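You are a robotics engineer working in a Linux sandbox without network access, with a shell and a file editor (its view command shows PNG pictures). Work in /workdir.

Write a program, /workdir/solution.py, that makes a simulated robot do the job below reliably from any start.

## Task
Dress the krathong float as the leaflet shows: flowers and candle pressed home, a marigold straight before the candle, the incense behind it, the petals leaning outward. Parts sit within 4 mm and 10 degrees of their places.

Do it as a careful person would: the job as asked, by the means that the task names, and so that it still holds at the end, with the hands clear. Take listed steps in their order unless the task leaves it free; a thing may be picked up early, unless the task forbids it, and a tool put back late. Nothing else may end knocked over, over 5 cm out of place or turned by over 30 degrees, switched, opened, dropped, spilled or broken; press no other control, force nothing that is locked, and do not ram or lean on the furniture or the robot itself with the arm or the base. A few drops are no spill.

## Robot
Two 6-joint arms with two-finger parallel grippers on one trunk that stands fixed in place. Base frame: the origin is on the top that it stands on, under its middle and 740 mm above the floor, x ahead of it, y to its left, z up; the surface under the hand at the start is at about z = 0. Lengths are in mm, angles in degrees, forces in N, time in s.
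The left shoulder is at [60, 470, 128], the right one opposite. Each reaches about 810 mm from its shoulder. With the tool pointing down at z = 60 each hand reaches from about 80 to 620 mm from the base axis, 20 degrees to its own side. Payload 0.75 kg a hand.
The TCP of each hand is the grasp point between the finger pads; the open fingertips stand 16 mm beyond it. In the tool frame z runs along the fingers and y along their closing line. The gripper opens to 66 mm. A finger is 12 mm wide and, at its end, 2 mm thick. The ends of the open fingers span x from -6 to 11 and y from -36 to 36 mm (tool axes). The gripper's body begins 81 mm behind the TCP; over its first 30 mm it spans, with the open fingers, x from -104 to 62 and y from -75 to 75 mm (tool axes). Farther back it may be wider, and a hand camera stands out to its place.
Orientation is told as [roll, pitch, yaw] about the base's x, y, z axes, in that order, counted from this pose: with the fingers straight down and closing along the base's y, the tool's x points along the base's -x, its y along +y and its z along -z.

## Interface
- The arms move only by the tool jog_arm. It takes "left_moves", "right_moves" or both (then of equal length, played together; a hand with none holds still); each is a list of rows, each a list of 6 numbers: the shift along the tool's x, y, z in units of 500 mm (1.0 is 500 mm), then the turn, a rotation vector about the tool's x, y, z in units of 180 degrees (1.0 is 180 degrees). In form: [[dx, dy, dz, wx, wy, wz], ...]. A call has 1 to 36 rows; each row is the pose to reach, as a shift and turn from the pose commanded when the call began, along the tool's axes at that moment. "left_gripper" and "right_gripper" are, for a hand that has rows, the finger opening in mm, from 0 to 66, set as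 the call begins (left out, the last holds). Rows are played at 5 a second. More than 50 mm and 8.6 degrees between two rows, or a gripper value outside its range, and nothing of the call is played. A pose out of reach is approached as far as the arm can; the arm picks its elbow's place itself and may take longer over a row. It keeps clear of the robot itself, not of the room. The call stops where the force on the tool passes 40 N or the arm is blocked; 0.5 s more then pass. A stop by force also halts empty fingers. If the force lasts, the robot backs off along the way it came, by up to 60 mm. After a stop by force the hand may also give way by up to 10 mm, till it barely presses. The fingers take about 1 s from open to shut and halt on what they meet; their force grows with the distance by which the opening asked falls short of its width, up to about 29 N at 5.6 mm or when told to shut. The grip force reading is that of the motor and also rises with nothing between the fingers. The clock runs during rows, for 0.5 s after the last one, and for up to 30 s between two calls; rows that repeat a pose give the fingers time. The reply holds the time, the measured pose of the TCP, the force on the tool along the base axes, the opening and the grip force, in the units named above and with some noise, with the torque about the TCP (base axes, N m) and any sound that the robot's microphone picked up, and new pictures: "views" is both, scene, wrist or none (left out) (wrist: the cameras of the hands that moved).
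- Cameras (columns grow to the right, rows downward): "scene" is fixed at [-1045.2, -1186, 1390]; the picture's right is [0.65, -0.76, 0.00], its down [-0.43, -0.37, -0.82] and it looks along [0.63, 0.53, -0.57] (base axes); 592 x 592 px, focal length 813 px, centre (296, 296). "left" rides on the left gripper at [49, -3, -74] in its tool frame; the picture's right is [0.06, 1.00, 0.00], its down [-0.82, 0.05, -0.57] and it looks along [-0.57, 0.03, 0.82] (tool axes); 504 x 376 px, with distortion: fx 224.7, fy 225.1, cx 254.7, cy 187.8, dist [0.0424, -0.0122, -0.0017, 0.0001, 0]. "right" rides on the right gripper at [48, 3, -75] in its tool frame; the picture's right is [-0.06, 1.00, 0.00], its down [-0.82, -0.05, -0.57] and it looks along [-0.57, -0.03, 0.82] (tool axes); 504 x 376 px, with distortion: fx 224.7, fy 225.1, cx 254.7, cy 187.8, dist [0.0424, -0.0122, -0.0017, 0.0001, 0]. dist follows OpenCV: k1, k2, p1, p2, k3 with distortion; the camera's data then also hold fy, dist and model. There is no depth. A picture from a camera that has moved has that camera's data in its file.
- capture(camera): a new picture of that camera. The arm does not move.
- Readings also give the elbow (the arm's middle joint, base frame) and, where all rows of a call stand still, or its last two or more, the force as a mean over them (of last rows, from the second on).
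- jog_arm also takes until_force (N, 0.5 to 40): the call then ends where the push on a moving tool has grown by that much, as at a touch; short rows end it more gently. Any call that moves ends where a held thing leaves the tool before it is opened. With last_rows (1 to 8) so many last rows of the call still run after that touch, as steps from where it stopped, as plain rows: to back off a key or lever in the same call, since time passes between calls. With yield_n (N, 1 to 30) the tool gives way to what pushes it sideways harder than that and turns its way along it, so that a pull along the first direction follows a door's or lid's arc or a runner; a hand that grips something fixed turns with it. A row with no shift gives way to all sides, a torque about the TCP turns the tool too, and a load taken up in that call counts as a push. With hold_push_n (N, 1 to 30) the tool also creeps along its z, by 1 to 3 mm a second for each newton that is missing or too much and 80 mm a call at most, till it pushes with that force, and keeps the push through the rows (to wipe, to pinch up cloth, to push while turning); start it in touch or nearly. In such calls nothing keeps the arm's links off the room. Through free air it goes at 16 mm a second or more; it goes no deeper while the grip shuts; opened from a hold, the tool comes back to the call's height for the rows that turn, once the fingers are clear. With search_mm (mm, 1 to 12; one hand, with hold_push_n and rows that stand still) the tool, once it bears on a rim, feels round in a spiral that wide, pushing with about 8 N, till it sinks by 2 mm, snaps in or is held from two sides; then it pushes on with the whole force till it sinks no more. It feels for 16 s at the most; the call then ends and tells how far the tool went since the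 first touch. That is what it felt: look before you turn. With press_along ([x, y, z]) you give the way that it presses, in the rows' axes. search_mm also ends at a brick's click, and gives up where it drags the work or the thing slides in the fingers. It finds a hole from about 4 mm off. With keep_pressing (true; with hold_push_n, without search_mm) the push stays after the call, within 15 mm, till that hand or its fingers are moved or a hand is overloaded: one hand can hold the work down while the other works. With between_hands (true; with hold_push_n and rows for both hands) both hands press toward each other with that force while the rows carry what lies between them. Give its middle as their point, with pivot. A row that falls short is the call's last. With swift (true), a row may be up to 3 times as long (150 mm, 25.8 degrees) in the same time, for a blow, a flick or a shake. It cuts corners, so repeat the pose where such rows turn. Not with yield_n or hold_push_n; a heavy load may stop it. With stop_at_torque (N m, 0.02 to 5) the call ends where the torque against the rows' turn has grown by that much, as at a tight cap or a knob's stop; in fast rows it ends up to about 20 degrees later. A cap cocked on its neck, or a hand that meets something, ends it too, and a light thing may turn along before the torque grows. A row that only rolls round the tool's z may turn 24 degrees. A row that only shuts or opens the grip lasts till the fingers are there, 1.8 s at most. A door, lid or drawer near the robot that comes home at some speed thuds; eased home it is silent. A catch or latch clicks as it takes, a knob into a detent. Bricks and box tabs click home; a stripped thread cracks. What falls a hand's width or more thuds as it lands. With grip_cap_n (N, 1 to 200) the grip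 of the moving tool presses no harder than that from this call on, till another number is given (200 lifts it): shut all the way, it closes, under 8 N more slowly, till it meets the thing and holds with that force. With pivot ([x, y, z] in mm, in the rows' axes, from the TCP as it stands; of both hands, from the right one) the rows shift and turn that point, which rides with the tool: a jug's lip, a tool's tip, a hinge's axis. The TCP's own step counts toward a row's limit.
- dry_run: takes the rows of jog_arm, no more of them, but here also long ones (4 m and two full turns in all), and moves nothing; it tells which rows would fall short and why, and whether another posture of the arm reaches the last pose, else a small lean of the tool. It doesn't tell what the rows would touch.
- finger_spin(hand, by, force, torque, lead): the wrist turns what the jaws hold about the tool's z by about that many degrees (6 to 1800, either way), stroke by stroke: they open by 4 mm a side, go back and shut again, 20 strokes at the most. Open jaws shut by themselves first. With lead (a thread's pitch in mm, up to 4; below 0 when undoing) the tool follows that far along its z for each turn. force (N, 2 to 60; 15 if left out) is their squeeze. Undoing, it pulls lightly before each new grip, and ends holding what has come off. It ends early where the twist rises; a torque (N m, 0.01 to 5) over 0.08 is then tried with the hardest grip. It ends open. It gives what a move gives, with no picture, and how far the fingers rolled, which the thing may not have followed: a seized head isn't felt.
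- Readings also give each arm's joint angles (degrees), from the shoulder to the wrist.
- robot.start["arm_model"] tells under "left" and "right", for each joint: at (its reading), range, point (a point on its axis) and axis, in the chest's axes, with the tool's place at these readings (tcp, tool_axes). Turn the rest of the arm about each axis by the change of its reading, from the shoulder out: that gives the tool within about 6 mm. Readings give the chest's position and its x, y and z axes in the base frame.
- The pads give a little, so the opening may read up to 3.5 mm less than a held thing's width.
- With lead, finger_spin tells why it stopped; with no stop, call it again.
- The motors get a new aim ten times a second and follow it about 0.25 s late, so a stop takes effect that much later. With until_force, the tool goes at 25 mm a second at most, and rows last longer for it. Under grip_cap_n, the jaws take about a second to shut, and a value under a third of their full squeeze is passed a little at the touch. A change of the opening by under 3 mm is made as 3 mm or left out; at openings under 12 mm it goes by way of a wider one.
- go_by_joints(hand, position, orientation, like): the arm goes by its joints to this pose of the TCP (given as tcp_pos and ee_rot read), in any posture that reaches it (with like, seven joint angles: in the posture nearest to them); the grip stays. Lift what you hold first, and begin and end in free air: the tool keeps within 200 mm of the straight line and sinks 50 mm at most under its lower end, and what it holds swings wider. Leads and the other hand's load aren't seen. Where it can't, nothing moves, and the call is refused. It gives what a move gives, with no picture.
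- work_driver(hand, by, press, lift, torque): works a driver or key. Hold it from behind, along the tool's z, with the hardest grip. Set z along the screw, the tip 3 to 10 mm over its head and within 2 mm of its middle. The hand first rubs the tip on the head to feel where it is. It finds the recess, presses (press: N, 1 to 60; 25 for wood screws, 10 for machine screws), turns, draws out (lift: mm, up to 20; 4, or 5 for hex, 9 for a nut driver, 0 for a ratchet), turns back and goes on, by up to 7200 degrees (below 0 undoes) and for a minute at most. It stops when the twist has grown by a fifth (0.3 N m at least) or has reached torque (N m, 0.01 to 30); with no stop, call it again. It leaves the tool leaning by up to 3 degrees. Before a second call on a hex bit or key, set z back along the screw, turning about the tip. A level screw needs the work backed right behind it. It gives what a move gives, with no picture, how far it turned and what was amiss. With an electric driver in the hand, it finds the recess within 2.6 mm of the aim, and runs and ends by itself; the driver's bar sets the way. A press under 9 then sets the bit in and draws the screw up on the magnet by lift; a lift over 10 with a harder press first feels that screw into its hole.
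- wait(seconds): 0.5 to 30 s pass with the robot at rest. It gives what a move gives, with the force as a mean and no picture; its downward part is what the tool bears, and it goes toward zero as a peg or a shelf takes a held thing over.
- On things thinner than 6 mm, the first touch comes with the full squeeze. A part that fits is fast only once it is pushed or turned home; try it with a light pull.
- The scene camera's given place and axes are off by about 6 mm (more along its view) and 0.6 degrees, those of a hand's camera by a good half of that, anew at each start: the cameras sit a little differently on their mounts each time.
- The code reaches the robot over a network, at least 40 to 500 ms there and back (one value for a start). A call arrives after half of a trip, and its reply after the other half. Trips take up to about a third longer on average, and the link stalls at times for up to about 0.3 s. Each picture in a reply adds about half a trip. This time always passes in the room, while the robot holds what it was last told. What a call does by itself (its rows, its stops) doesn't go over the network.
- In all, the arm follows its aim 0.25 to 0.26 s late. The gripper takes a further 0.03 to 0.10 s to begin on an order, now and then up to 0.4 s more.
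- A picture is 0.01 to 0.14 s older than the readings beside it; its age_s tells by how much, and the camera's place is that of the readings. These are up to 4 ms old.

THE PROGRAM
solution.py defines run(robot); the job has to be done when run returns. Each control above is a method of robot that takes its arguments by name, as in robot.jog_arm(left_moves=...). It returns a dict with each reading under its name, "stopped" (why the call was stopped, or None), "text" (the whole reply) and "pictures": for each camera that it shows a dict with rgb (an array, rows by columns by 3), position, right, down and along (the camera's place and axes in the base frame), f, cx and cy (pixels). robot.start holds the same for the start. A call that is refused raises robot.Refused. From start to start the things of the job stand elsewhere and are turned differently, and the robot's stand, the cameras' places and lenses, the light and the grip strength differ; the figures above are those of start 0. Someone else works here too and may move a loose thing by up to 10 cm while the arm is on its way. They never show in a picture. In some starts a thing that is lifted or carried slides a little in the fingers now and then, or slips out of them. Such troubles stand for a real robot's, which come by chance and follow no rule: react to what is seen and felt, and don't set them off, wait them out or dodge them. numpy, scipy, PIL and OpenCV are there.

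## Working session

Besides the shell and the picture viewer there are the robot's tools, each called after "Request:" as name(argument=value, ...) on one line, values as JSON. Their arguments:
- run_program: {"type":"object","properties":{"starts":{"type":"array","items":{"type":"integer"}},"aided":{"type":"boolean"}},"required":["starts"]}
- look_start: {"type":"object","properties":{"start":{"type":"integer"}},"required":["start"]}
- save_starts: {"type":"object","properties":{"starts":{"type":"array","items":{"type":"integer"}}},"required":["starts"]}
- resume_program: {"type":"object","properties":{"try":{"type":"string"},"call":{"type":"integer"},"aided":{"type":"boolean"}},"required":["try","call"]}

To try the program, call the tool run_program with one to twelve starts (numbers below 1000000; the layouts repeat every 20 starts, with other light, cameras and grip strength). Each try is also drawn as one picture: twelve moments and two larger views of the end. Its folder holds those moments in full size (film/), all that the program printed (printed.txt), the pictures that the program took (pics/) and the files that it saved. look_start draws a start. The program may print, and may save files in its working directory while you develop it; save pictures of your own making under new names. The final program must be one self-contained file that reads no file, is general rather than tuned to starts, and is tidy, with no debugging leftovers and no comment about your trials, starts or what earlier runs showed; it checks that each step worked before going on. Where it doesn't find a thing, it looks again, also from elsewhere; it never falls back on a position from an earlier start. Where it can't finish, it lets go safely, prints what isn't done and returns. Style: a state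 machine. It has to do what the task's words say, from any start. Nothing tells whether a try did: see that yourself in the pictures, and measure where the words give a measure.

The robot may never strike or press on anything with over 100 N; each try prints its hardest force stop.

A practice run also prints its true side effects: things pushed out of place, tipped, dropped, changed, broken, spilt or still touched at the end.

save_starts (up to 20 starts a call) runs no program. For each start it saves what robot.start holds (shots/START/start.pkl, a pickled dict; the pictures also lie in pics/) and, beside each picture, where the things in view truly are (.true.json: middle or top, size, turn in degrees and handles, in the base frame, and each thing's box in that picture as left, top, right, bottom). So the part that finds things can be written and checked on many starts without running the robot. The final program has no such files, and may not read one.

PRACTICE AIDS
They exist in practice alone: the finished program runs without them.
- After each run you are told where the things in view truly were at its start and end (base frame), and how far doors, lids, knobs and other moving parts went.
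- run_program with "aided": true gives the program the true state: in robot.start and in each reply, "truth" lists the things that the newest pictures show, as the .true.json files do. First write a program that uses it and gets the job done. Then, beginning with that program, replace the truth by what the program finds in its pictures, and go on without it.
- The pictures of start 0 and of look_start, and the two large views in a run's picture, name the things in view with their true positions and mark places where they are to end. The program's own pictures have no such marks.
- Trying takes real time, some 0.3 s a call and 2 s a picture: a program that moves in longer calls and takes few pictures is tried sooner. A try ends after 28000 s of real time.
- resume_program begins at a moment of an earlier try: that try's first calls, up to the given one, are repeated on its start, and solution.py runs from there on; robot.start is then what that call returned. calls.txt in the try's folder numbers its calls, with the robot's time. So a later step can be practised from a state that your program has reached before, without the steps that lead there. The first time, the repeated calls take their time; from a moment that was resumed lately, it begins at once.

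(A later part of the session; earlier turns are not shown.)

```bash
cd /workdir && cat src/c_vision.py src/d_hand.py
```

```text
# ---------------------------------------------------------------- pictures

def ramp(value, zero, one):
    return np.clip((value - zero) / (one - zero), 0.0, 1.0)


def sample(image, pixels):
    """The image's values at any array of pixel positions."""
    pixels = np.asarray(pixels, np.float32)
    count = pixels.size // 2
    grid = np.zeros((count // 64 + 1, 64, 2), np.float32)
    grid.reshape(-1, 2)[:count] = pixels.reshape(-1, 2)
    values = cv2.remap(image, grid, None, cv2.INTER_LINEAR).reshape((-1,) + image.shape[2:])
    return values[:count].reshape(pixels.shape[:-1] + image.shape[2:])


class View:
    """An undistorted picture, its colours relative to the table's, and the camera's pose."""

    def __init__(self, picture, pose, white):
        self.pose, self.focal = pose, picture["f"]
        self.centre = vec(picture["cx"], picture["cy"]) - 0.5
        lens = np.array([[self.focal, 0, self.centre[0]], [0, picture["fy"], self.centre[1]], [0, 0, 1]])
        self.matrix = lens.copy()
        self.matrix[1, 1] = self.focal
        self.size = vec(*picture["rgb"].shape[1::-1])
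        maps = cv2.initUndistortRectifyMap(lens, np.asarray(picture["dist"], float), None, self.matrix,
                                           picture["rgb"].shape[1::-1], cv2.CV_32FC1)
        self.raw = cv2.remap(picture["rgb"].astype(np.float32), *maps, cv2.INTER_LINEAR)
        self.cover = []     # bodies close before the camera: the fingers and what they hold
        self.paint(white)

    def paint(self, white):
        self.rgb = self.raw / np.float32(white)
        self.masks, self.marks = {}, None
        red, green, blue = np.moveaxis(cv2.GaussianBlur(self.rgb, (0, 0), 0.7) + 0.015, 2, 0)
        self.bright = np.maximum(np.maximum(red, green), blue)
        self.red, self.blue = np.log(red / green), np.log(blue / green)

    def mask(self, colour):
        """How surely each pixel has this colour, from 0 to 1."""
        if colour not in self.masks:
            self.masks[colour] = np.minimum.reduce(COLOURS[colour](self)).astype(np.float32)
        return self.masks[colour]

    def project(self, points):
        local = apply(inverse(self.pose), points)
        return local[..., :2] / np.maximum(local[..., 2:], 1.0) * self.focal + self.centre

    def shows(self, pixels, border=4):
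        return ((pixels > border) & (pixels < self.size - 1 - border)).all(axis=-1)

    def rays(self, pixels):
        slopes = (np.asarray(pixels, float) - self.centre) / self.focal
        return np.concatenate([slopes, np.ones_like(slopes[..., :1])], -1) @ self.pose[:3, :3].T

    def on_level(self, pixels, height):
        rays = self.rays(pixels)
        return self.pose[:3, 3] + rays * (height - self.pose[2, 3]) / np.minimum(rays[..., 2:], -1e-3)

    def share(self, colour, points):
        """How much of the colour shows at each point."""
        return sample(self.mask(colour), self.project(points))

    def free_of(self, bodies):
        """A mask of what neither these convex bodies nor the hand hide."""
        free = 1 - cv2.morphologyEx(self.mask("black"), cv2.MORPH_OPEN, np.ones((15, 15), np.uint8))
        for body in self.cover + bodies:
            pixels = self.project(body)
            if np.abs(pixels).max() < 5000:
                cv2.fillConvexPoly(free, cv2.convexHull(np.round(pixels).astype(np.int32)), 0.0)
        return cv2.erode(free, np.ones((5, 5), np.uint8))

    def in_sight(self, points, free):
        pixels = self.project(points)
        return self.shows(pixels, 10) & (sample(free, pixels) > 0.5)

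    def spots(self):
        """Centres and areas of small dark marks on a lighter ground."""
        if self.marks is not None:
            return self.marks
        grey = self.rgb[..., :2].mean(axis=2)
        ground = cv2.morphologyEx(grey, cv2.MORPH_CLOSE, np.ones((15, 15), np.uint8))
        dark = (grey < 0.6 * ground).astype(np.uint8)
        faint = (grey < 0.82 * ground) & (cv2.dilate(dark, np.ones((11, 11), np.uint8)) == 0)
        count, labels, boxes, _ = cv2.connectedComponentsWithStats(dark | faint)
        found = []
        for label, (x, y, width, height, area) in enumerate(boxes[1:count], 1):
            if not (2 < area < 1200 and self.shows(vec(x, y)) and self.shows(vec(x + width, y + height))):
                continue
            window = np.s_[y - 3:y + height + 3, x - 3:x + width + 3]
            core = (labels[window] == label).astype(np.uint8)
            near = cv2.dilate(core, np.ones((5, 5), np.uint8)) > 0
            around = grey[window][(cv2.dilate(core, np.ones((7, 7), np.uint8)) > 0) & ~near]
            level = np.median(around) + 1e-3
            weight = ramp(grey[window], 0.85 * level, 0.15 * level) * near
            if level > 0.25 and np.percentile(around, 5) > 0.55 * level and weight.sum() > 0.08 * area:
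                rows, columns = np.mgrid[window]
                found.append([(weight * columns).sum() / weight.sum(), (weight * rows).sum() / weight.sum(),
                              weight.sum()])
        self.marks = np.array(found).reshape(-1, 3)
        return self.marks


COLOURS = {
    "black": lambda v: [ramp(v.bright, 0.62, 0.48), ramp(np.abs(v.red), 0.42, 0.28),
                        ramp(np.abs(v.blue), 0.55, 0.4)],
    "cloth": lambda v: [ramp(v.bright, 0.5, 0.65), ramp(np.abs(v.red), 0.16, 0.08), ramp(np.abs(v.blue), 0.2, 0.1)],
    "cream": lambda v: [ramp(v.bright, 0.85, 1.1), ramp(v.red, -0.01, -0.035), ramp(v.blue, 0.09, 0.03)],
    "pale": lambda v: [ramp(v.rgb[..., 0], 0.4, 0.55), ramp(v.red, -0.22, -0.12), ramp(v.red, 0.14, 0.06)],
    "wood": lambda v: [ramp(v.red, 0.1, 0.24), ramp(v.blue, 0.0, -0.08), ramp(v.blue, -0.85, -0.65)],
    "orange": lambda v: [ramp(v.red, 0.3, 0.4), ramp(v.blue, -0.55, -0.85)],
    "yellow": lambda v: [ramp(v.red, 0.45, 0.35), ramp(v.red, 0.0, 0.1), ramp(v.blue, -0.5, -0.8)],
    "purple": lambda v: [ramp(v.red, 0.2, 0.4), ramp(v.blue, 0.2, 0.5)],
    "red": lambda v: [ramp(v.red, 0.5, 0.9), ramp(v.blue, 0.5, 0.3), ramp(v.blue, -0.45, -0.25)],
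    "green": lambda v: [ramp(v.red, -0.02, -0.18), ramp(v.blue, -0.25, -0.45)],
}


def silhouette(view, corners, spacing=4.0):
    """Points along the outline of a convex body, with the outward normals in the picture."""
    pixels = view.project(corners)
    order = cv2.convexHull(pixels.astype(np.float32), returnPoints=False).ravel()
    sides = pixels[np.roll(order, -1)] - pixels[order]
    spans = np.linalg.norm(sides, axis=1) + 1e-9
    ends = np.cumsum(spans)
    along = np.linspace(0, ends[-1], int(np.clip(ends[-1] / spacing, 12, 400)), endpoint=False) + 0.5
    side = np.minimum(np.searchsorted(ends, along), len(order) - 1)
    part = (1 - (ends[side] - along) / spans[side])[:, None]
    points = corners[order[side]] * (1 - part) + corners[np.roll(order, -1)[side]] * part
    return points, sides[side][:, ::-1] * vec(1, -1) / spans[side, None]


def trace(view, points, normals, colour, reach, ground=None):
    """Where the colour ends across an expected outline: rows of point, normal and found pixel."""
    shown = view.shows(view.project(points))
    points, normals, pixels = points[shown], normals[shown], view.project(points[shown])
    steps = np.arange(-reach - 3.0, reach + 3.1, 0.5)
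    lines = pixels[:, None] + normals[:, None] * steps[:, None]
    inside = sample(view.mask(colour), lines) > 0.5
    ends = inside[:, 6:-7] & ~inside[:, 7:-6] & inside[:, 3:-10] & ~inside[:, 11:-2]
    at = np.where(ends, np.abs(steps[6:-7] + 0.25), np.inf).argmin(axis=1)
    rows = np.arange(len(points))
    window = lines[rows[:, None], at[:, None] + np.arange(14)]
    colours = sample(view.rgb, window)
    inner, outer = colours[:, 1:4].mean(axis=1), colours[:, -4:-1].mean(axis=1)
    contrast = ((inner - outer) ** 2).sum(axis=1) + 1e-9
    filled = np.einsum("nkc,nc->nk", colours[:, 3:11] - outer[:, None], inner - outer) / contrast[:, None]
    found = window[:, 3] + normals * (0.5 * np.clip(filled, 0, 1).sum(axis=1, keepdims=True) - 0.25)
    beyond = window[:, -1]
    free = sample(view.mask(ground), beyond) > 0.5 if ground else sample(view.mask("black"), beyond) < 0.5
    good = ends[rows, at] & free & view.shows(found, 10) & (contrast > 0.002)
    return np.c_[points, normals, found, np.ones(len(points))][good]


def trace_shade(view, points, normals, reach, hues):
    """Like trace, where pale ground meets a darker mark whose red lies between two bounds."""
    steps = np.arange(-reach - 3.0, reach + 3.1, 0.5)
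    lines = view.project(points)[:, None] + normals[:, None] * steps[:, None]
    level, hue = sample(view.rgb[..., 0].copy(), lines), sample(view.red, lines)[:, 9:-3]
    fall = level[:, :-4] - level[:, 4:]
    before, here, after = fall[:, 3:-5], fall[:, 4:-4], fall[:, 5:-3]
    edges = ((here >= before) & (here > after) & (level[:, 8:-4] < 0.78 * level[:, 1:-11])
             & (sample(view.mask("pale"), lines)[:, 1:-11] > 0.5) & (hue > hues[0]) & (hue < hues[1]))
    at = (np.arange(len(points)), np.where(edges, np.abs(steps[6:-6]), np.inf).argmin(axis=1))
    finer = 0.25 * (after[at] - before[at]) / np.maximum(2 * here[at] - before[at] - after[at], 1e-6)
    found = lines[:, 6:-6][at] + normals * finer[:, None]
    return np.c_[points, normals, found, np.ones(len(points))][edges[at]]


def trace_rise(view, points, normal, reach):
    """Like trace, where the picture gets brighter most steeply along one direction."""
    steps = np.arange(-reach - 2.0, reach + 2.1, 0.5)
    pixels = view.project(points)
    level = sample(view.rgb[..., 0] + view.rgb[..., 2], pixels[:, None] + normal * steps[:, None])
    rise = np.maximum(level[:, 4:] - level[:, :-4], 0)
    share = (rise / (level[:, 4:] + level[:, :-4] + 0.1))[:, 1:-1]
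    weights = rise ** 2 * (np.abs(np.arange(rise.shape[1]) - 1 - share.argmax(axis=1)[:, None]) <= 4) + 1e-12
    found = pixels + normal * (weights @ steps[2:-2] / weights.sum(axis=1))[:, None]
    return np.c_[points, np.tile(normal, (len(points), 1)), found, np.ones(len(points))][share.max(axis=1) > 0.08]


def colour_steps(view, pixel, along, before, beyond):
    """How far from a pixel, along a direction, the colour changes abruptly."""
    steps = np.arange(-before - 2.5, beyond + 2.6, 0.5)
    band = pixel + steps[:, None, None] * along + np.arange(-2.5, 3)[:, None] * along[::-1] * vec(1, -1)
    colours = cv2.GaussianBlur(sample(view.rgb, band).mean(axis=1), (1, 7), 1.0)
    change = np.linalg.norm(colours[4:] - colours[:-4], axis=1)
    least = 0.1 * (np.linalg.norm(colours[2:-2], axis=1) + 0.15)
    return [steps[k + 2] + 0.25 * (change[k + 1] - change[k - 1]) / (2 * change[k] - change[k - 1] - change[k + 1])
            for k in range(3, len(change) - 3) if change[k] > least[k] and change[k - 3:k + 4].argmax() == 3]


def trace_pin(view, pose, start, radius, channels):
    """Follow a thin pin from this far above its point to where it ends; return that pixel."""
    point, shaft = view.project(apply(pose, [[0, 0, 0], [0, 0, start]]))
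    span, along = length(point - shaft), unit(point - shaft)
    across = along[::-1] * vec(1, -1)
    steps, sides = np.arange(0, span + 36, 0.5), np.arange(-20, 20.1, 0.5)
    pixels = shaft + steps[:, None, None] * along + sides[:, None] * across
    strip = cv2.GaussianBlur(sample(view.rgb, pixels) @ np.float32(channels), (0, 0), 1.0)
    gap = int(2 * radius * view.focal / length(pose[:3, 3] - view.pose[:3, 3])) + 5
    beside = np.stack([np.roll(strip, gap, axis=1), np.roll(strip, -gap, axis=1)])
    ridge, step_up = strip - beside.max(axis=0), strip - beside.min(axis=0)
    lines = np.array([first + slope * steps for first in np.arange(-6, 6.1, 0.25)
                      for slope in np.arange(-0.16, 0.17, 0.02)])
    cells = np.stack(np.broadcast_arrays(2 * (lines - sides[0]), 2 * steps), -1)
    on_shaft = steps < max(0.8 * span, 6)
    best = np.maximum(sample(ridge, cells[:, on_shaft]), 0).sum(axis=1).argmax()
    if np.percentile(sample(ridge, cells[best, on_shaft]), 70) < 0.12:
        return None
    heights = sample(step_up, cells[best])
    level = np.median(heights[on_shaft])
    end = int((heights < 0.5 * level).argmax())
    at_hole = end >= 10 and sum(channels) < 0 and heights[end - 8:end].max() > 1.45 * level
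    if end < 10 or at_hole or not view.shows(pixels[end, 40], 12):
        return None
    return shaft + (steps[end] - 0.25) * along + lines[best, end - 6] * across


def weighted(rows, weight):
    rows[:, 7] = weight
    return rows


def pin_down(points, pixels, weight):
    """Rows like those of trace for points that were found in both directions."""
    return np.vstack([np.c_[points, np.tile(normal, (len(points), 1)), pixels, np.full(len(points), weight)]
                      for normal in np.eye(2)])


class Fit:
    """A body's pose, moved from a guess until its features lie where the picture shows them.

    match(pose, reach) gives the rows of trace; spread tells how far the guess may be off
    (a shift along and a turn about the axes of frame).
    """

    def __init__(self, view, guess, match, spread, reaches, frame):
        self.change, self.pose = np.zeros(6), guess
        prior = np.diag(1 / np.square(spread))
        for reach in reaches:
            self.rows = rows = match(self.pose, reach)
            body = apply(inverse(self.pose), rows[:, :3])
            for softness in (reach, reach / 2, reach / 4, reach / 4):
                points = apply(self.pose, body)
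                pixels = view.project(points)
                self.misses = ((rows[:, 5:7] - pixels) * rows[:, 3:5]).sum(axis=1)
                slant = -((pixels - view.centre) * rows[:, 3:5]).sum(axis=1)
                depth = apply(inverse(view.pose), points)[:, 2:]
                push = np.c_[rows[:, 3:5] * view.focal, slant] / depth @ view.pose[:3, :3].T @ frame[:3, :3]
                lever = apply(inverse(frame), points) - self.change[:3]
                slopes = np.c_[push, np.radians(np.cross(lever, push))]
                weights = rows[:, 7] / (1 + (self.misses / max(softness, 0.6)) ** 2)
                self.information = slopes.T @ (slopes * weights[:, None]) + prior
                self.change += np.linalg.solve(self.information,
                                               slopes.T @ (weights * self.misses) - prior @ self.change)
                self.pose = frame @ shift(self.change[:3]) @ rot(self.change[3:]) @ inverse(frame) @ guess
        self.count = int((np.abs(self.misses) < 1.2).sum())
        self.doubt = np.sqrt(np.diag(np.linalg.inv(self.information)))


# ---------------------------------------------------------------- the hands

FINGER_EDGE = np.array([[-5.4, -1.0], [-2.6, 15.2], [7.6, 15.2], [20.4, -22.0]])     # tool x, z
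FINGER = np.array([[2 + x * half, y, z] for z, half, thick in ((16, 5.5, 2), (-30, 19.5, 17))
                   for x in (-1, 1) for y in (0, thick)])
JOINT_ERROR = vec(0.8, 0.8, 3.0, 2.0, 4.0)          # usual offsets of joints 2 to 6, degrees


def camera_pose(picture):
    pose = shift(picture["position"])
    pose[:3, :3] = Rotation.from_matrix(np.transpose([picture[k] for k in ("right", "down", "along")])).as_matrix()
    return pose


def table_colour(views):
    """The commonest colour on the work area."""
    area = np.array([[x, y, 0.0] for x in range(120, 480, 8) for y in range(-420, 420, 8)])
    colours = np.vstack([sample(v.raw, p[v.shows(p) & (p[:, 1] < v.centre[1])])
                         for v in views for p in [v.project(area)]]) + 1.0
    logs = np.log(colours)
    marks = np.c_[logs[:, 1] / 0.25, (logs[:, [0, 2]] - logs[:, 1:2]) / 0.04]
    plain = marks[::7][np.abs(marks[::7, 1:]).max(axis=1) < 9]
    votes = [(np.abs(marks - mark).max(axis=1) < 1).sum() for mark in plain]
    return np.median(colours[np.abs(marks - plain[np.argmax(votes)]).max(axis=1) < 1.5], axis=0)


class Hand(Arm):
    """An arm with its camera. It learns from pictures where its fingers truly are."""

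    def __init__(self, robot, side):
        super().__init__(robot, side)
        self.mount = self.stated_mount = inverse(self.read) @ camera_pose(robot.start["pictures"][side])
        self.white = np.full(3, 160.0)
        self.offsets = np.zeros(6)      # true joint angles less the read ones
        self.model_doubt = vec(10.0, 4.0)       # of the height and the tilt
        self.trim = np.zeros(6)         # what the last picture added to the model
        self.trimmed_at = None
        self.part = None                # what it holds

    def model(self, read, offsets):
        q = self.solve(read)
        return self.forward(q + offsets) @ inverse(self.forward(q)) @ read

    def true(self, read):
        return nudge(self.model(read, self.offsets), self.trim)

    def reading_for(self, pose):
        return self.model(nudge(pose, -self.trim), -self.offsets)

    @property
    def pose(self):
        return self.true(self.read)

    def go(self, pose, step=25.0, **options):
        """Straight to a true pose."""
        self.follow(self.straight(self.read, self.reading_for(pose), step), **options)

    def creep(self, point, goal):
        """Lower a point of the tool to a place nearly below it.

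        Only the shoulder and the wrist move, since the other joints stick too much for small steps.
        The shoulder's motion shakes the wrist free, so that it trails its aim by its sag alone.
        """
        q, aim, lags = self.solve(self.read), self.solve(self.command), self.lags

        def miss(change):
            pose = self.forward(q + vec(0, change[0], 0, change[1], change[2], 0))
            return (apply(self.true(pose), point) - goal) * vec(1, 1, 0.2)
        drop, roll, pitch = least_squares(miss, vec(0.1, 0, 0), bounds=([0, -5, -4], [5, 5, 4])).x
        if lags:
            lags = lags + [aim - q]
            aim[3:5] = (q + np.mean(lags, axis=0))[3:5]
        else:
            aim += (vec(0, 1, 0, 0, 0, 0) - self.load) * PLAY
        steps = int(drop / 0.4) + 2
        self.play([aim + vec(0, drop * k / steps, 0, roll, pitch, 0) for k in range(steps + 1)])
        self.load, self.lags = vec(0, 1, 0, 0, 0, 0), lags or [self.solve(self.command) - self.solve(self.read)]
        note('creep', vec(drop, roll, pitch), 'left over', goal - apply(self.pose, point))

    def holds(self):
        return self.part is not None and self.width > self.part.kind.widths[0]

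    def look(self):
        """A view from where the hand is now."""
        picture = self.robot.capture(camera=self.side)["pictures"][self.side]
        self.read, kept = camera_pose(picture) @ inverse(self.stated_mount), 0.0
        if self.trimmed_at is not None:
            moved = difference(self.read, self.trimmed_at)
            kept = np.exp(-length(moved[:3]) / 250 - length(moved[3:]) / 60)
        self.trim, self.trimmed_at = self.trim * kept, self.read if kept else None
        view = View(picture, self.pose @ self.mount, self.white)
        view.read, view.doubt = self.read, self.model_doubt * np.sqrt(1.02 - kept ** 2)
        view.cover = [apply(self.pose, (FINGER + vec(0, self.width / 2, 0)) * vec(1, side, 1)) for side in (-1, 1)]
        if self.part:
            view.cover += [apply(self.part.pose, body) for body in (self.part.kind.body, self.part.kind.stem)]
        note(view)
        return view

    def level(self, view, pose):
        """Take the height and tilt at which a flat thing appears as the hand's own error."""
        tcp = self.pose[:3, 3]
        tilt = np.r_[np.zeros(3), np.degrees(np.cross(pose[:3, 2], UP))]
        pose = nudge(pose, tilt, tcp)
        self.trim, self.trimmed_at = self.trim + tilt - np.r_[0, 0, pose[2, 3], 0, 0, 0], self.read
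        moved = self.pose @ self.mount @ inverse(view.pose)
        view.pose, view.cover = moved @ view.pose, [apply(moved, body) for body in view.cover]
        return flat(pose[0, 3], pose[1, 3], heading(pose[:, 0]))

    def find_fingers(self, views):
        """Find the camera's place on the hand from the outline of the open fingertips."""
        view = copy.copy(views[0])
        view.pose, view.raw = self.mount, np.max([v.raw for v in views], axis=0)
        view.paint(self.white)

        def match(pose, reach):
            rows = []
            for side in (-0.5, 0.5):
                edge = np.insert(FINGER_EDGE, 1, side * self.width, axis=1)
                points, normals = silhouette(view, apply(pose, edge), 2.0)
                tip = apply(inverse(pose), points)[:, 2] > 0
                rows.append(trace(view, points[tip], normals[tip], "black", reach))
            return np.vstack(rows)
        fit = Fit(view, np.eye(4), match, vec(6, 3, 6, 0.1, 0.1, 0.2), (20, 10, 4, 2), shift(self.mount[:3, 3]))
        if fit.count < 40:
            raise Trouble("the fingertips do not show clearly")
        self.mount = inverse(fit.pose) @ self.mount

    def calibrate(self, views):
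        """Find the joint offsets that put the table level and at zero in all these levelled views."""
        def errors(offsets):
            found = []
            for view in views:
                error = self.model(view.read, np.r_[0, offsets]) @ self.mount @ inverse(view.pose)
                found += [apply(error, view.pose[:3, 3])[2] - view.pose[2, 3], *np.degrees(error[:2, 2]) / 0.3]
            return np.r_[found, offsets / JOINT_ERROR]
        self.offsets = np.r_[0, least_squares(errors, self.offsets[1:]).x]
        self.model_doubt, self.trim, self.trimmed_at = vec(2.0, 0.7), np.zeros(6), None
```

```bash
cd /workdir && cat src/e_parts.py src/f_things.py
```

```text
# ---------------------------------------------------------------- the parts
# A part's origin is the point of its pin or tab, with z up; a petal leans toward its x.

BLADE = shift(0, 0, 18) @ rot_y(10.5)
BLADE_OUTLINE = ((0, 26), (10, 26), (20, 26), (32, 22), (44, 18), (55.5, 9.5), (67, 1))     # height, half width


def ring(radius, height, count=12):
    angles = np.arange(count) * 2 * np.pi / count
    return np.c_[radius * np.cos(angles), radius * np.sin(angles), np.full(count, height)]


def box(half_x, half_y, low, high):
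    return np.array([[x, y, z] for x in (-half_x, half_x) for y in (-half_y, half_y) for z in (low, high)], float)


def rod(radius, low, high):
    return np.vstack([ring(radius, z) for z in np.linspace(low, high, int((high - low) / 5) + 2)])


def pompom(radius, half_height, middle, squareness):
    """A flower head: something between a ball and a cube."""
    sphere = np.vstack([ring(np.cos(a), np.sin(a), 24) for a in np.radians(np.arange(-80, 81, 20))])
    sphere /= np.linalg.norm(sphere, squareness, axis=1, keepdims=True)
    return sphere * vec(radius, radius, half_height) + vec(0, 0, middle)


def blade():
    return apply(BLADE, [[x, y * width, z] for z, width in BLADE_OUTLINE
                         for x in (-2, 2.3) for y in (-1, -0.5, 0, 0.5, 1)])


def grips(yaws, reach, *choices, frame=np.eye(4)):
    """Tolls and tool poses for a part: each choice is a height on it and a lean, the best one first.

    The part lies this far along the fingers.
    """
    return [(0.3 * rank, frame @ hand_pose(height * UP, yaw, lean) @ shift(-1, 0, -reach))
            for rank, (height, lean) in enumerate(choices) for yaw in yaws]


@dataclass
class Kind:
    name: str
    side: str               # the hand that sets it
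    colour: str
    body: np.ndarray        # points all over what shows of it when it stands
    stem: np.ndarray        # and over its pin or tab
    depth: float            # how deep it stands in its rack and in the slice
    snaps: bool
    grips: list             # tolls and tool poses in which to take it when it stands
    opening: float          # to go round it and to let it go
    shut: float             # the opening asked to hold it; flowers would be crushed by less
    squeeze: float          # the grip's greatest force
    widths: tuple           # the least and the greatest opening that reads when it is held
    pin: tuple = ()         # where its pin shows above the point, its radius, and the colour weights that find it


SQUARE, ROUND = range(0, 360, 90), range(0, 360, 12)
KINDS = {kind.name: kind for kind in (
    Kind("marigold", "right", "orange", pompom(15.9, 11.4, 32.4, 3.0), rod(1.4, 0, 21), 20, True,
         grips(SQUARE, 9, (33, 35)), 42, 21, 20, (21.8, 36), (9, 1.4, (0, -1, 0))),
    Kind("amaranth", "right", "purple", pompom(11.1, 11.0, 31.3, 2.7), rod(1.4, 0, 21), 20, True,
         grips(SQUARE, 9.5, (32, 35)), 30, 13.8, 14, (14.4, 26), (11, 1.4, (0, -1, 0))),
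    Kind("candle", "right", "yellow", rod(6.8, 20.2, 90), rod(1.8, 0, 20), 20, True,
         grips(ROUND, 2, (68, 32)), 26, 0, 20, (9, 16), (10, 1.8, (0, -1, 0))),
    Kind("incense", "right", "wood", rod(2.45, 45, 140), rod(1.5, 0, 45), 22, False,
         grips(ROUND, 3, (88, 28), (106, 22), (131, 14)), 15, 0, 28, (1.8, 7), (30, 1.5, (1, -1, 0))),
    Kind("petal", "left", "green", blade(), box(1.3, 10, 0, 18), 18, False,
         grips((-90, 90), 0, (44, 0), (44, 12), (44, 24), (44, -12), frame=BLADE @ shift(0.45, 0, 0)),
         26, 0, 20, (2.5, 9)))}


class Part:
    """A part on a pin, placed relative to whatever holds it: a rack, a hand, the slice or the table."""

    spread = vec(2, 0.8, 0.7, 1.5, 2.5, 0.5)        # how far it may have moved in the fingers

    def __init__(self, kind, holder, local):
        self.kind, self.holder, self.local = KINDS[kind], holder, local
        self.gripped = None     # how it sat in the hand when that was last sure

    @property
    def pose(self):
        return self.holder.pose @ self.local

    def backed(self, grip, distance):
        """A tool pose on the part, drawn back along the part's length."""
        return shift(self.pose[:3, 2] * distance) @ grip

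    def squared(self, local):
        """The turn by which closing fingers lay the part in their middle plane."""
        return np.cross(local[:3, 2], unit(local[:3, 2] * vec(1, 0, 1)))

    def taken_by(self, hand, spot):
        """Pass into a hand whose fingers meet at this spot."""
        local = inverse(hand.pose) @ self.pose
        spot = apply(local, spot)
        self.holder, self.local = hand, nudge(local, np.r_[0, -spot[1], 0, np.degrees(self.squared(local))], spot)
        self.gripped = self.local
        return self

    def match(self, view, pose, reach):
        return weighted(trace(view, *silhouette(view, apply(pose, self.kind.body), 3.0), self.kind.colour, reach), 0.12)

    def shown(self, view):
        """The share of the part that has its colour in the view, of what the fingers leave to see."""
        body = self.kind.body
        points = apply(self.pose, 0.75 * body + 0.25 * body.mean(axis=0))
        free = view.shows(view.project(points)) * (1 - view.share("black", points))
        return float((view.share(self.kind.colour, points) * free).sum() / max(free.sum(), 5))

    def axes(self, view):
        """The axes along which spread is told."""
        return rot_z(heading(view.pose[:, 2]))

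    def match_held(self, view, pose, reach):
        return self.match(view, pose, reach)

    def ends(self, view, pose):
        """Rows like those of trace for the marks that tell where the part's point is, or None."""
        point = trace_pin(view, pose, *self.kind.pin)
        return None if point is None else pin_down(np.zeros((1, 3)), [point], 6.0)

    def track_in_hand(self, view):
        """Find how the part sits between the fingers, starting from how it was gripped."""
        hand = self.holder
        frame = shift(hand.pose[:3, 3]) @ self.axes(view)
        fit = Fit(view, self.pose, lambda pose, reach: self.match_held(view, pose, reach), self.spread, (14, 6, 3), frame)
        ends = self.ends(view, fit.pose)
        if ends is not None:
            def match(pose, reach):
                return np.vstack([self.match_held(view, pose, reach), np.c_[apply(pose, ends[:, :3]), ends[:, 3:]]])
            fit = Fit(view, hand.pose @ self.gripped, match, self.spread, (20, 6, 3), frame)
        note('in hand', fit.change, fit.count, len(fit.misses), ends is not None and fit.misses[-len(ends):])
        self.local = inverse(hand.pose) @ fit.pose
        return ends is not None


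class Petal(Part):
    """A petal is held by its faces, so the hand's camera sees only the strip of its near edge."""

    spread = vec(0.4, 1.2, 2.5, 3.0, 0.8, 0.6)

    def backed(self, grip, distance):
        return shift((self.pose @ BLADE)[:3, 2] * distance) @ grip

    def squared(self, local):
        face = (local @ BLADE)[:3, 0]
        return np.cross(face, vec(0, np.sign(face[1]), 0))

    def axes(self, view):
        return shift(-(self.pose @ BLADE)[:3, 3]) @ self.pose @ BLADE

    def edge(self, view, pose, *corners):
        """Corners of the outline on the camera's side, in the part's frame."""
        near = np.sign(apply(inverse(pose), view.pose[:3, 3])[1])
        return apply(BLADE, [[0, near * BLADE_OUTLINE[k][1], BLADE_OUTLINE[k][0]] for k in corners])

    def match_held(self, view, pose, reach):
        low, high = apply(pose, self.edge(view, pose, 2, 4))
        middle, rows = low + (high - low) * np.linspace(0.08, 0.62, 14)[:, None], []
        across = unit(view.project(high) - view.project(low))[::-1] * vec(1, -1)
        for face in np.outer((-2, 2), (pose @ BLADE)[:3, 0]):
            outward = np.sign(across @ (view.project(low + face) - view.project(low)))
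            rows.append(trace_rise(view, middle + face, outward * across, min(reach, 6) / 2 + 0.5))
        return weighted(np.vstack(rows), 0.5)

    def ends(self, view, pose):
        """The strip ends at the apex; at its other end it turns pale between the widest point and the base."""
        points = self.edge(view, pose, 0, 2, 6)
        points[2, 1] *= -1
        base, widest, apex = view.project(apply(pose, points))
        down = unit(widest - apex)
        lower, upper = colour_steps(view, widest, down, 16, 26), colour_steps(view, apex, -down, 28, 22)
        if not lower or not upper:
            return None
        rows = [[*points[1], *down, *(widest + lower[0] * down), 5.0], [*points[2], *down, *(apex - upper[0] * down), 2.0]]
        if len(lower) > 1 and lower[1] - lower[0] < 16:
            rows.append([*points[0], *down, *(widest + lower[1] * down), 2.5])
        return np.array(rows)


# ---------------------------------------------------------------- the slice and the racks

SLICE_RADIUS, SLICE_TOP, RACK_TOP = 89.0, 36.0, 26.0
HEAD_WEIGHT, RIM_WEIGHT, SLOT_WEIGHT, HOLE_WEIGHT = 0.02, 0.15, 0.4, 10.0
GRID_STEP, GRID_CORNER, GRID_SIZE = 3.0, vec(-30.0, -620.0), (230, 420)


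def plan_view(views, score, height):
    """The views' scores laid out on a level plane, as seen from above."""
    cells = np.stack(np.meshgrid(*map(np.arange, GRID_SIZE), indexing="ij"), -1) * GRID_STEP + GRID_CORNER
    points = np.dstack([cells, np.full(GRID_SIZE, height)])
    total, seen = np.zeros(GRID_SIZE, np.float32), np.zeros(GRID_SIZE, np.float32)
    for view in views:
        pixels = view.project(points).astype(np.float32)
        steep = (view.pose[2, 3] - height) / np.linalg.norm(points - view.pose[:3, 3], axis=2)
        weight = view.shows(pixels) * ramp(steep, 0.3, 0.8) * cv2.remap(1 - view.mask("black"), pixels, None, 1)
        total += weight * cv2.remap(score(view), pixels, None, 1)
        seen += weight
    return total / np.maximum(seen, 0.5)


class Thing:
    """Something loose that stands flat on the table."""

    pose = None

    def candidates(self, views, count=3):
        """The poses at which the thing's footprint best covers its colours."""
        chart = plan_view(views, self.score, self.top)
        cells = (np.stack(np.mgrid[-55:56, -55:56], -1) * GRID_STEP).reshape(-1, 2)
        scores = []
        for yaw in self.yaws:
            gap = self.distance(apply(rot_z(-yaw), np.c_[cells, np.zeros(len(cells))])).reshape(111, 111)
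            stamp = (gap < -2) - 0.7 * ((gap > 8) & (gap < 26))
            scores.append(cv2.filter2D(chart, -1, stamp / (gap < -2).sum(), borderType=cv2.BORDER_CONSTANT))
        best, yaws = np.max(scores, axis=0), np.argmax(scores, axis=0)
        for _ in range(count):
            cell = np.unravel_index(best.argmax(), best.shape)
            if best[cell] > 0.15:
                yield flat(*(GRID_CORNER + GRID_STEP * vec(*cell)), self.yaws[yaws[cell]])
            cv2.circle(best, (int(cell[1]), int(cell[0])), 12, -9.0, -1)

    def fit(self, hand, view, guess, slack, reaches, match=None):
        spread = vec(slack, slack, view.doubt[0], view.doubt[1], view.doubt[1], slack / 2)
        return Fit(view, guess, lambda pose, reach: (match or self.match)(view, pose, reach), spread, reaches,
                   shift(hand.true(view.read)[:3, 3]))

    def track(self, hand, view):
        """Find the thing in a new view, where it was or wherever it has been moved to."""
        if self.pose is not None:
            for slack, reaches in ((3.0, (6, 3, 2)), (8.0, (20, 10, 4, 2))):
                if self.accept(hand, view, self.fit(hand, view, self.pose, slack, reaches)):
                    return True
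        for guess in self.candidates([view]):
            if self.accept(hand, view, self.fit(hand, view, self.refine(hand, view, guess), 10.0, (12, 6, 3, 2))):
                return True
        return False

    def refine(self, hand, view, guess):
        return guess

    def accept(self, hand, view, fit):
        if not self.agrees(view, fit):
            return False
        self.pose = hand.level(view, fit.pose)
        note(self.name, self.pose[:2, 3], round(heading(self.pose[:, 0]), 1), 'trim', hand.trim[2:5], 'n', fit.count, 'doubt', fit.doubt.round(2).tolist())
        return True


class Seat:
    """A hole or slot in the slice; its x points outward, and it takes one kind of part."""

    def __init__(self, kind, pose):
        self.kind, self.pose, self.part = kind, raised(pose, SLICE_TOP), None
        mouth = box(1.7, 10.55, 0, 0)[[0, 2, 6, 4]] if kind == "petal" else ring(2.32, 0)
        self.mouth, self.home = apply(self.pose, mouth), self.pose @ shift(0, 0, -KINDS[kind].depth)


class Slice(Thing):
    """The banana trunk slice. The candle's front is toward its -y."""

    name, top, yaws = "slice", SLICE_TOP, [0.0]
    surface = np.vstack([ring(radius, SLICE_TOP, int(0.8 * radius)) for radius in np.arange(9.0, 90.0, 8.0)]
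                        + [ring(SLICE_RADIUS, height, 60) for height in (12, 24)])

    def __init__(self):
        self.seats = [Seat(("marigold", "amaranth")[k % 2], rot_z(45 * k) @ shift(53, 0, 0)) for k in range(8)]
        self.seats += [Seat("candle", shift(0, -13, 0))]
        self.seats += [Seat("incense", shift(x, y, 0)) for x, y in ((18, 12), (0, 19), (-18, 12))]
        self.seats += [Seat("petal", rot_z(22.5 + 45 * k) @ shift(79, 0, 0)) for k in range(8)]

    def distance(self, points):
        return np.linalg.norm(points[..., :2], axis=-1) - SLICE_RADIUS

    def score(self, view):
        cream = view.mask("cream")
        return cream - 0.6 * view.mask("cloth") * (1 - cream) - view.mask("wood")

    def parts(self):
        return [seat.part for seat in self.seats if seat.part]

    def free(self, view, pose):
        """A mask of what shows past the hand and the parts that stand in the slice."""
        return view.free_of([apply(pose @ part.local, part.kind.body) for part in self.parts()])

    def rim(self, view, pose, free):
        points, normals = silhouette(view, apply(pose, ring(SLICE_RADIUS - 2.5, SLICE_TOP, 90)), 5)
        shown = view.in_sight(points, free)
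        return points[shown], normals[shown]

    def slot_edges(self, view, pose, free):
        edges = [np.hstack(silhouette(view, apply(pose, seat.mouth), 2.0)) for seat in self.seats
                 if seat.kind == "petal" and not seat.part and view.shows(view.project(apply(pose, seat.mouth))).any()]
        edges = np.vstack(edges + [np.zeros((0, 5))])
        edges = edges[view.in_sight(edges[:, :3], free)]
        return edges[:, :3], -edges[:, 3:]

    def match_rim(self, view, pose, reach):
        return weighted(trace_shade(view, *self.rim(view, pose, self.free(view, pose)), reach, (-9, -0.08)), RIM_WEIGHT)

    def match_holes(self, view, pose, reach):
        points, pixels, spots = [], [], view.spots()
        for seat in self.seats if len(spots) else []:
            mouth = view.project(apply(pose, seat.mouth))
            if seat.part or seat.kind == "petal" or not view.shows(mouth).all():
                continue
            middle, area = (pose @ seat.pose)[:3, 3], cv2.contourArea(mouth.astype(np.float32))
            misses = np.linalg.norm(spots[:, :2] - view.project(middle), axis=1)
            misses[np.abs(spots[:, 2] - area) > 0.3 * area + 5] = np.inf
            if misses.min() < reach:
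                points.append(middle)
                pixels.append(spots[misses.argmin(), :2])
        return pin_down(np.reshape(points, (-1, 3)), np.reshape(pixels, (-1, 2)), HOLE_WEIGHT)

    def match(self, view, pose, reach):
        slots = trace_shade(view, *self.slot_edges(view, pose, self.free(view, pose)), reach, (-0.3, 0.3))
        heads = [weighted(part.match(view, pose @ part.local, max(reach, 4)), HEAD_WEIGHT)
                 for part in self.parts() if part.kind.snaps]
        return np.vstack([self.match_holes(view, pose, reach), self.match_rim(view, pose, reach),
                          weighted(slots, SLOT_WEIGHT)] + heads)

    def refine(self, hand, view, guess):
        """Centre a rough pose by the rim, then turn it until holes and parts are where they show."""
        guess = self.fit(hand, view, guess, 15.0, (25, 12, 6, 3), self.match_rim).pose
        spots = view.spots()[:, :2]
        holes = np.array([seat.pose[:3, 3] for seat in self.seats if not seat.part]).reshape(-1, 3)
        heads = [(part.kind.colour, apply(part.local, part.kind.body.mean(axis=0))) for part in self.parts()]
        scale = view.focal / length(guess[:3, 3] - view.pose[:3, 3])

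        def merit(pose):
            gaps = np.linalg.norm(view.project(apply(pose, holes))[:, None] - spots, axis=2) / scale
            as_before = self.pose is not None and length(difference(pose, self.pose)[3:]) < 20
            return (np.exp(-(gaps.min(axis=1, initial=99) / 4) ** 2).sum() + 0.4 * as_before
                    + 0.5 * sum(view.share(colour, apply(pose, head)) for colour, head in heads))
        return max((guess @ rot_z(yaw) for yaw in range(0, 360, 2)), key=merit)

    def agrees(self, view, fit):
        """The rim and the open holes and slots are where the fit expects to see them."""
        heads, rim, slots, holes = (((fit.rows[:, 7] == weight) & (np.abs(fit.misses) < 1.3)).sum()
                                    for weight in (HEAD_WEIGHT, RIM_WEIGHT, SLOT_WEIGHT, HOLE_WEIGHT))
        free = self.free(view, fit.pose)
        points, normals = self.rim(view, fit.pose, free)
        bare = (sample(view.mask("pale"), view.project(points) - 3 * normals) > 0.5).sum()
        middles = apply(fit.pose, [seat.pose[:3, 3] for seat in self.seats])
        wanted = view.in_sight(middles, cv2.erode(free, np.ones((5, 5), np.uint8))) & [not s.part for s in self.seats]
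        around = sample(cv2.dilate(view.bright, np.ones((11, 11), np.uint8)), view.project(middles))
        faintest = 0.72 + 0.18 * ramp(np.linalg.norm(middles - view.pose[:3, 3], axis=1), 150, 260)
        dark = sample(cv2.erode(view.bright, np.ones((5, 5), np.uint8)), view.project(middles)) < faintest * around
        note('agree', heads, rim, bare, slots, holes // 2, wanted.sum(), (wanted & ~dark).sum())
        return (rim >= 0.45 * bare and heads / 2 + rim + slots + 5 * holes >= 30
                and (wanted & ~dark).sum() <= wanted.sum() // 6)


class Rack(Thing):
    """A wooden block with parts standing in it."""

    top, yaws = RACK_TOP, np.arange(-90.0, 90.0, 6.0)

    def __init__(self, name, half, places):
        self.name, self.half = name, vec(*half)
        self.surface = np.array([[x, y, RACK_TOP] for x in np.linspace(-half[0], half[0], half[0] // 5 + 1)
                                 for y in np.linspace(-half[1], half[1], half[1] // 5 + 1)])
        self.parts = [(Petal if kind == "petal" else Part)(kind, self, raised(place, RACK_TOP - KINDS[kind].depth))
                      for kind, place in places]

    def distance(self, points):
        return (np.abs(points[..., :2]) - self.half).max(axis=-1)

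    def score(self, view):
        own = {part.kind.colour for part in self.parts}
        return view.mask("wood") - view.mask("cloth") + sum(view.mask(colour) * (1 if colour in own else -2)
                                                            for colour in ("orange", "purple", "green"))

    def outline(self, view, pose):
        points, normals = silhouette(view, apply(pose, box(*self.half, 0, RACK_TOP)))
        straight = (np.abs(apply(inverse(pose), points)[:, :2]) - self.half).min(axis=1) < -6
        return points[straight], normals[straight]

    def match(self, view, pose, reach):
        edges = weighted(trace(view, *self.outline(view, pose), "wood", reach, "cloth"), 0.5)
        return np.vstack([edges] + [part.match(view, pose @ part.local, reach) for part in self.parts
                                    if part.holder is self and self.pose is not None and reach < 25])

    def refine(self, hand, view, guess):
        """Fit a rough pose by the edges and take the way round in which the parts show best."""
        guess = self.fit(hand, view, guess, 15.0, (25, 12, 6, 3)).pose
        return max((guess, guess @ rot_z(180)), key=lambda pose: self.parts_shown(view, pose))

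    def parts_shown(self, view, pose):
        return sum(view.share(part.kind.colour, apply(pose @ part.local, part.kind.body)).mean()
                   for part in self.parts if part.holder is self and part.kind.name != "incense")

    def agrees(self, view, fit):
        """The edges fit in both directions, and no bare table shows inside them."""
        points, normals = self.outline(view, fit.pose)
        bare = (sample(view.mask("cloth"), view.project(points) - 4 * normals) > 0.5).sum()
        misses = np.abs(fit.misses[fit.rows[:, 7] == 0.5])
        count = (misses < 1.5).sum()
        note('agree', count, len(misses), bare, fit.count, len(fit.misses))
        return count >= 15 and bare <= 0.1 * count and count > 0.7 * len(misses)


def make_racks():
    flowers = [(kind, shift(x, y, 0)) for kind, y in (("marigold", 27.5), ("amaranth", -27.5))
               for x in (-82.5, -27.5, 27.5, 82.5)]
    sticks = [("incense" if x > -75 else "candle", shift(x, 0, 0)) for x in (-75, -25, 25, 75)]
    petals = [("petal", flat(x + 1, y, 180) @ rot_y(3)) for x in (-87, -29, 29, 87) for y in (-45, 45)]
    return (Rack("flower rack", (105, 50), flowers), Rack("stick rack", (100, 30), sticks),
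            Rack("petal rack", (105, 75), petals))
```

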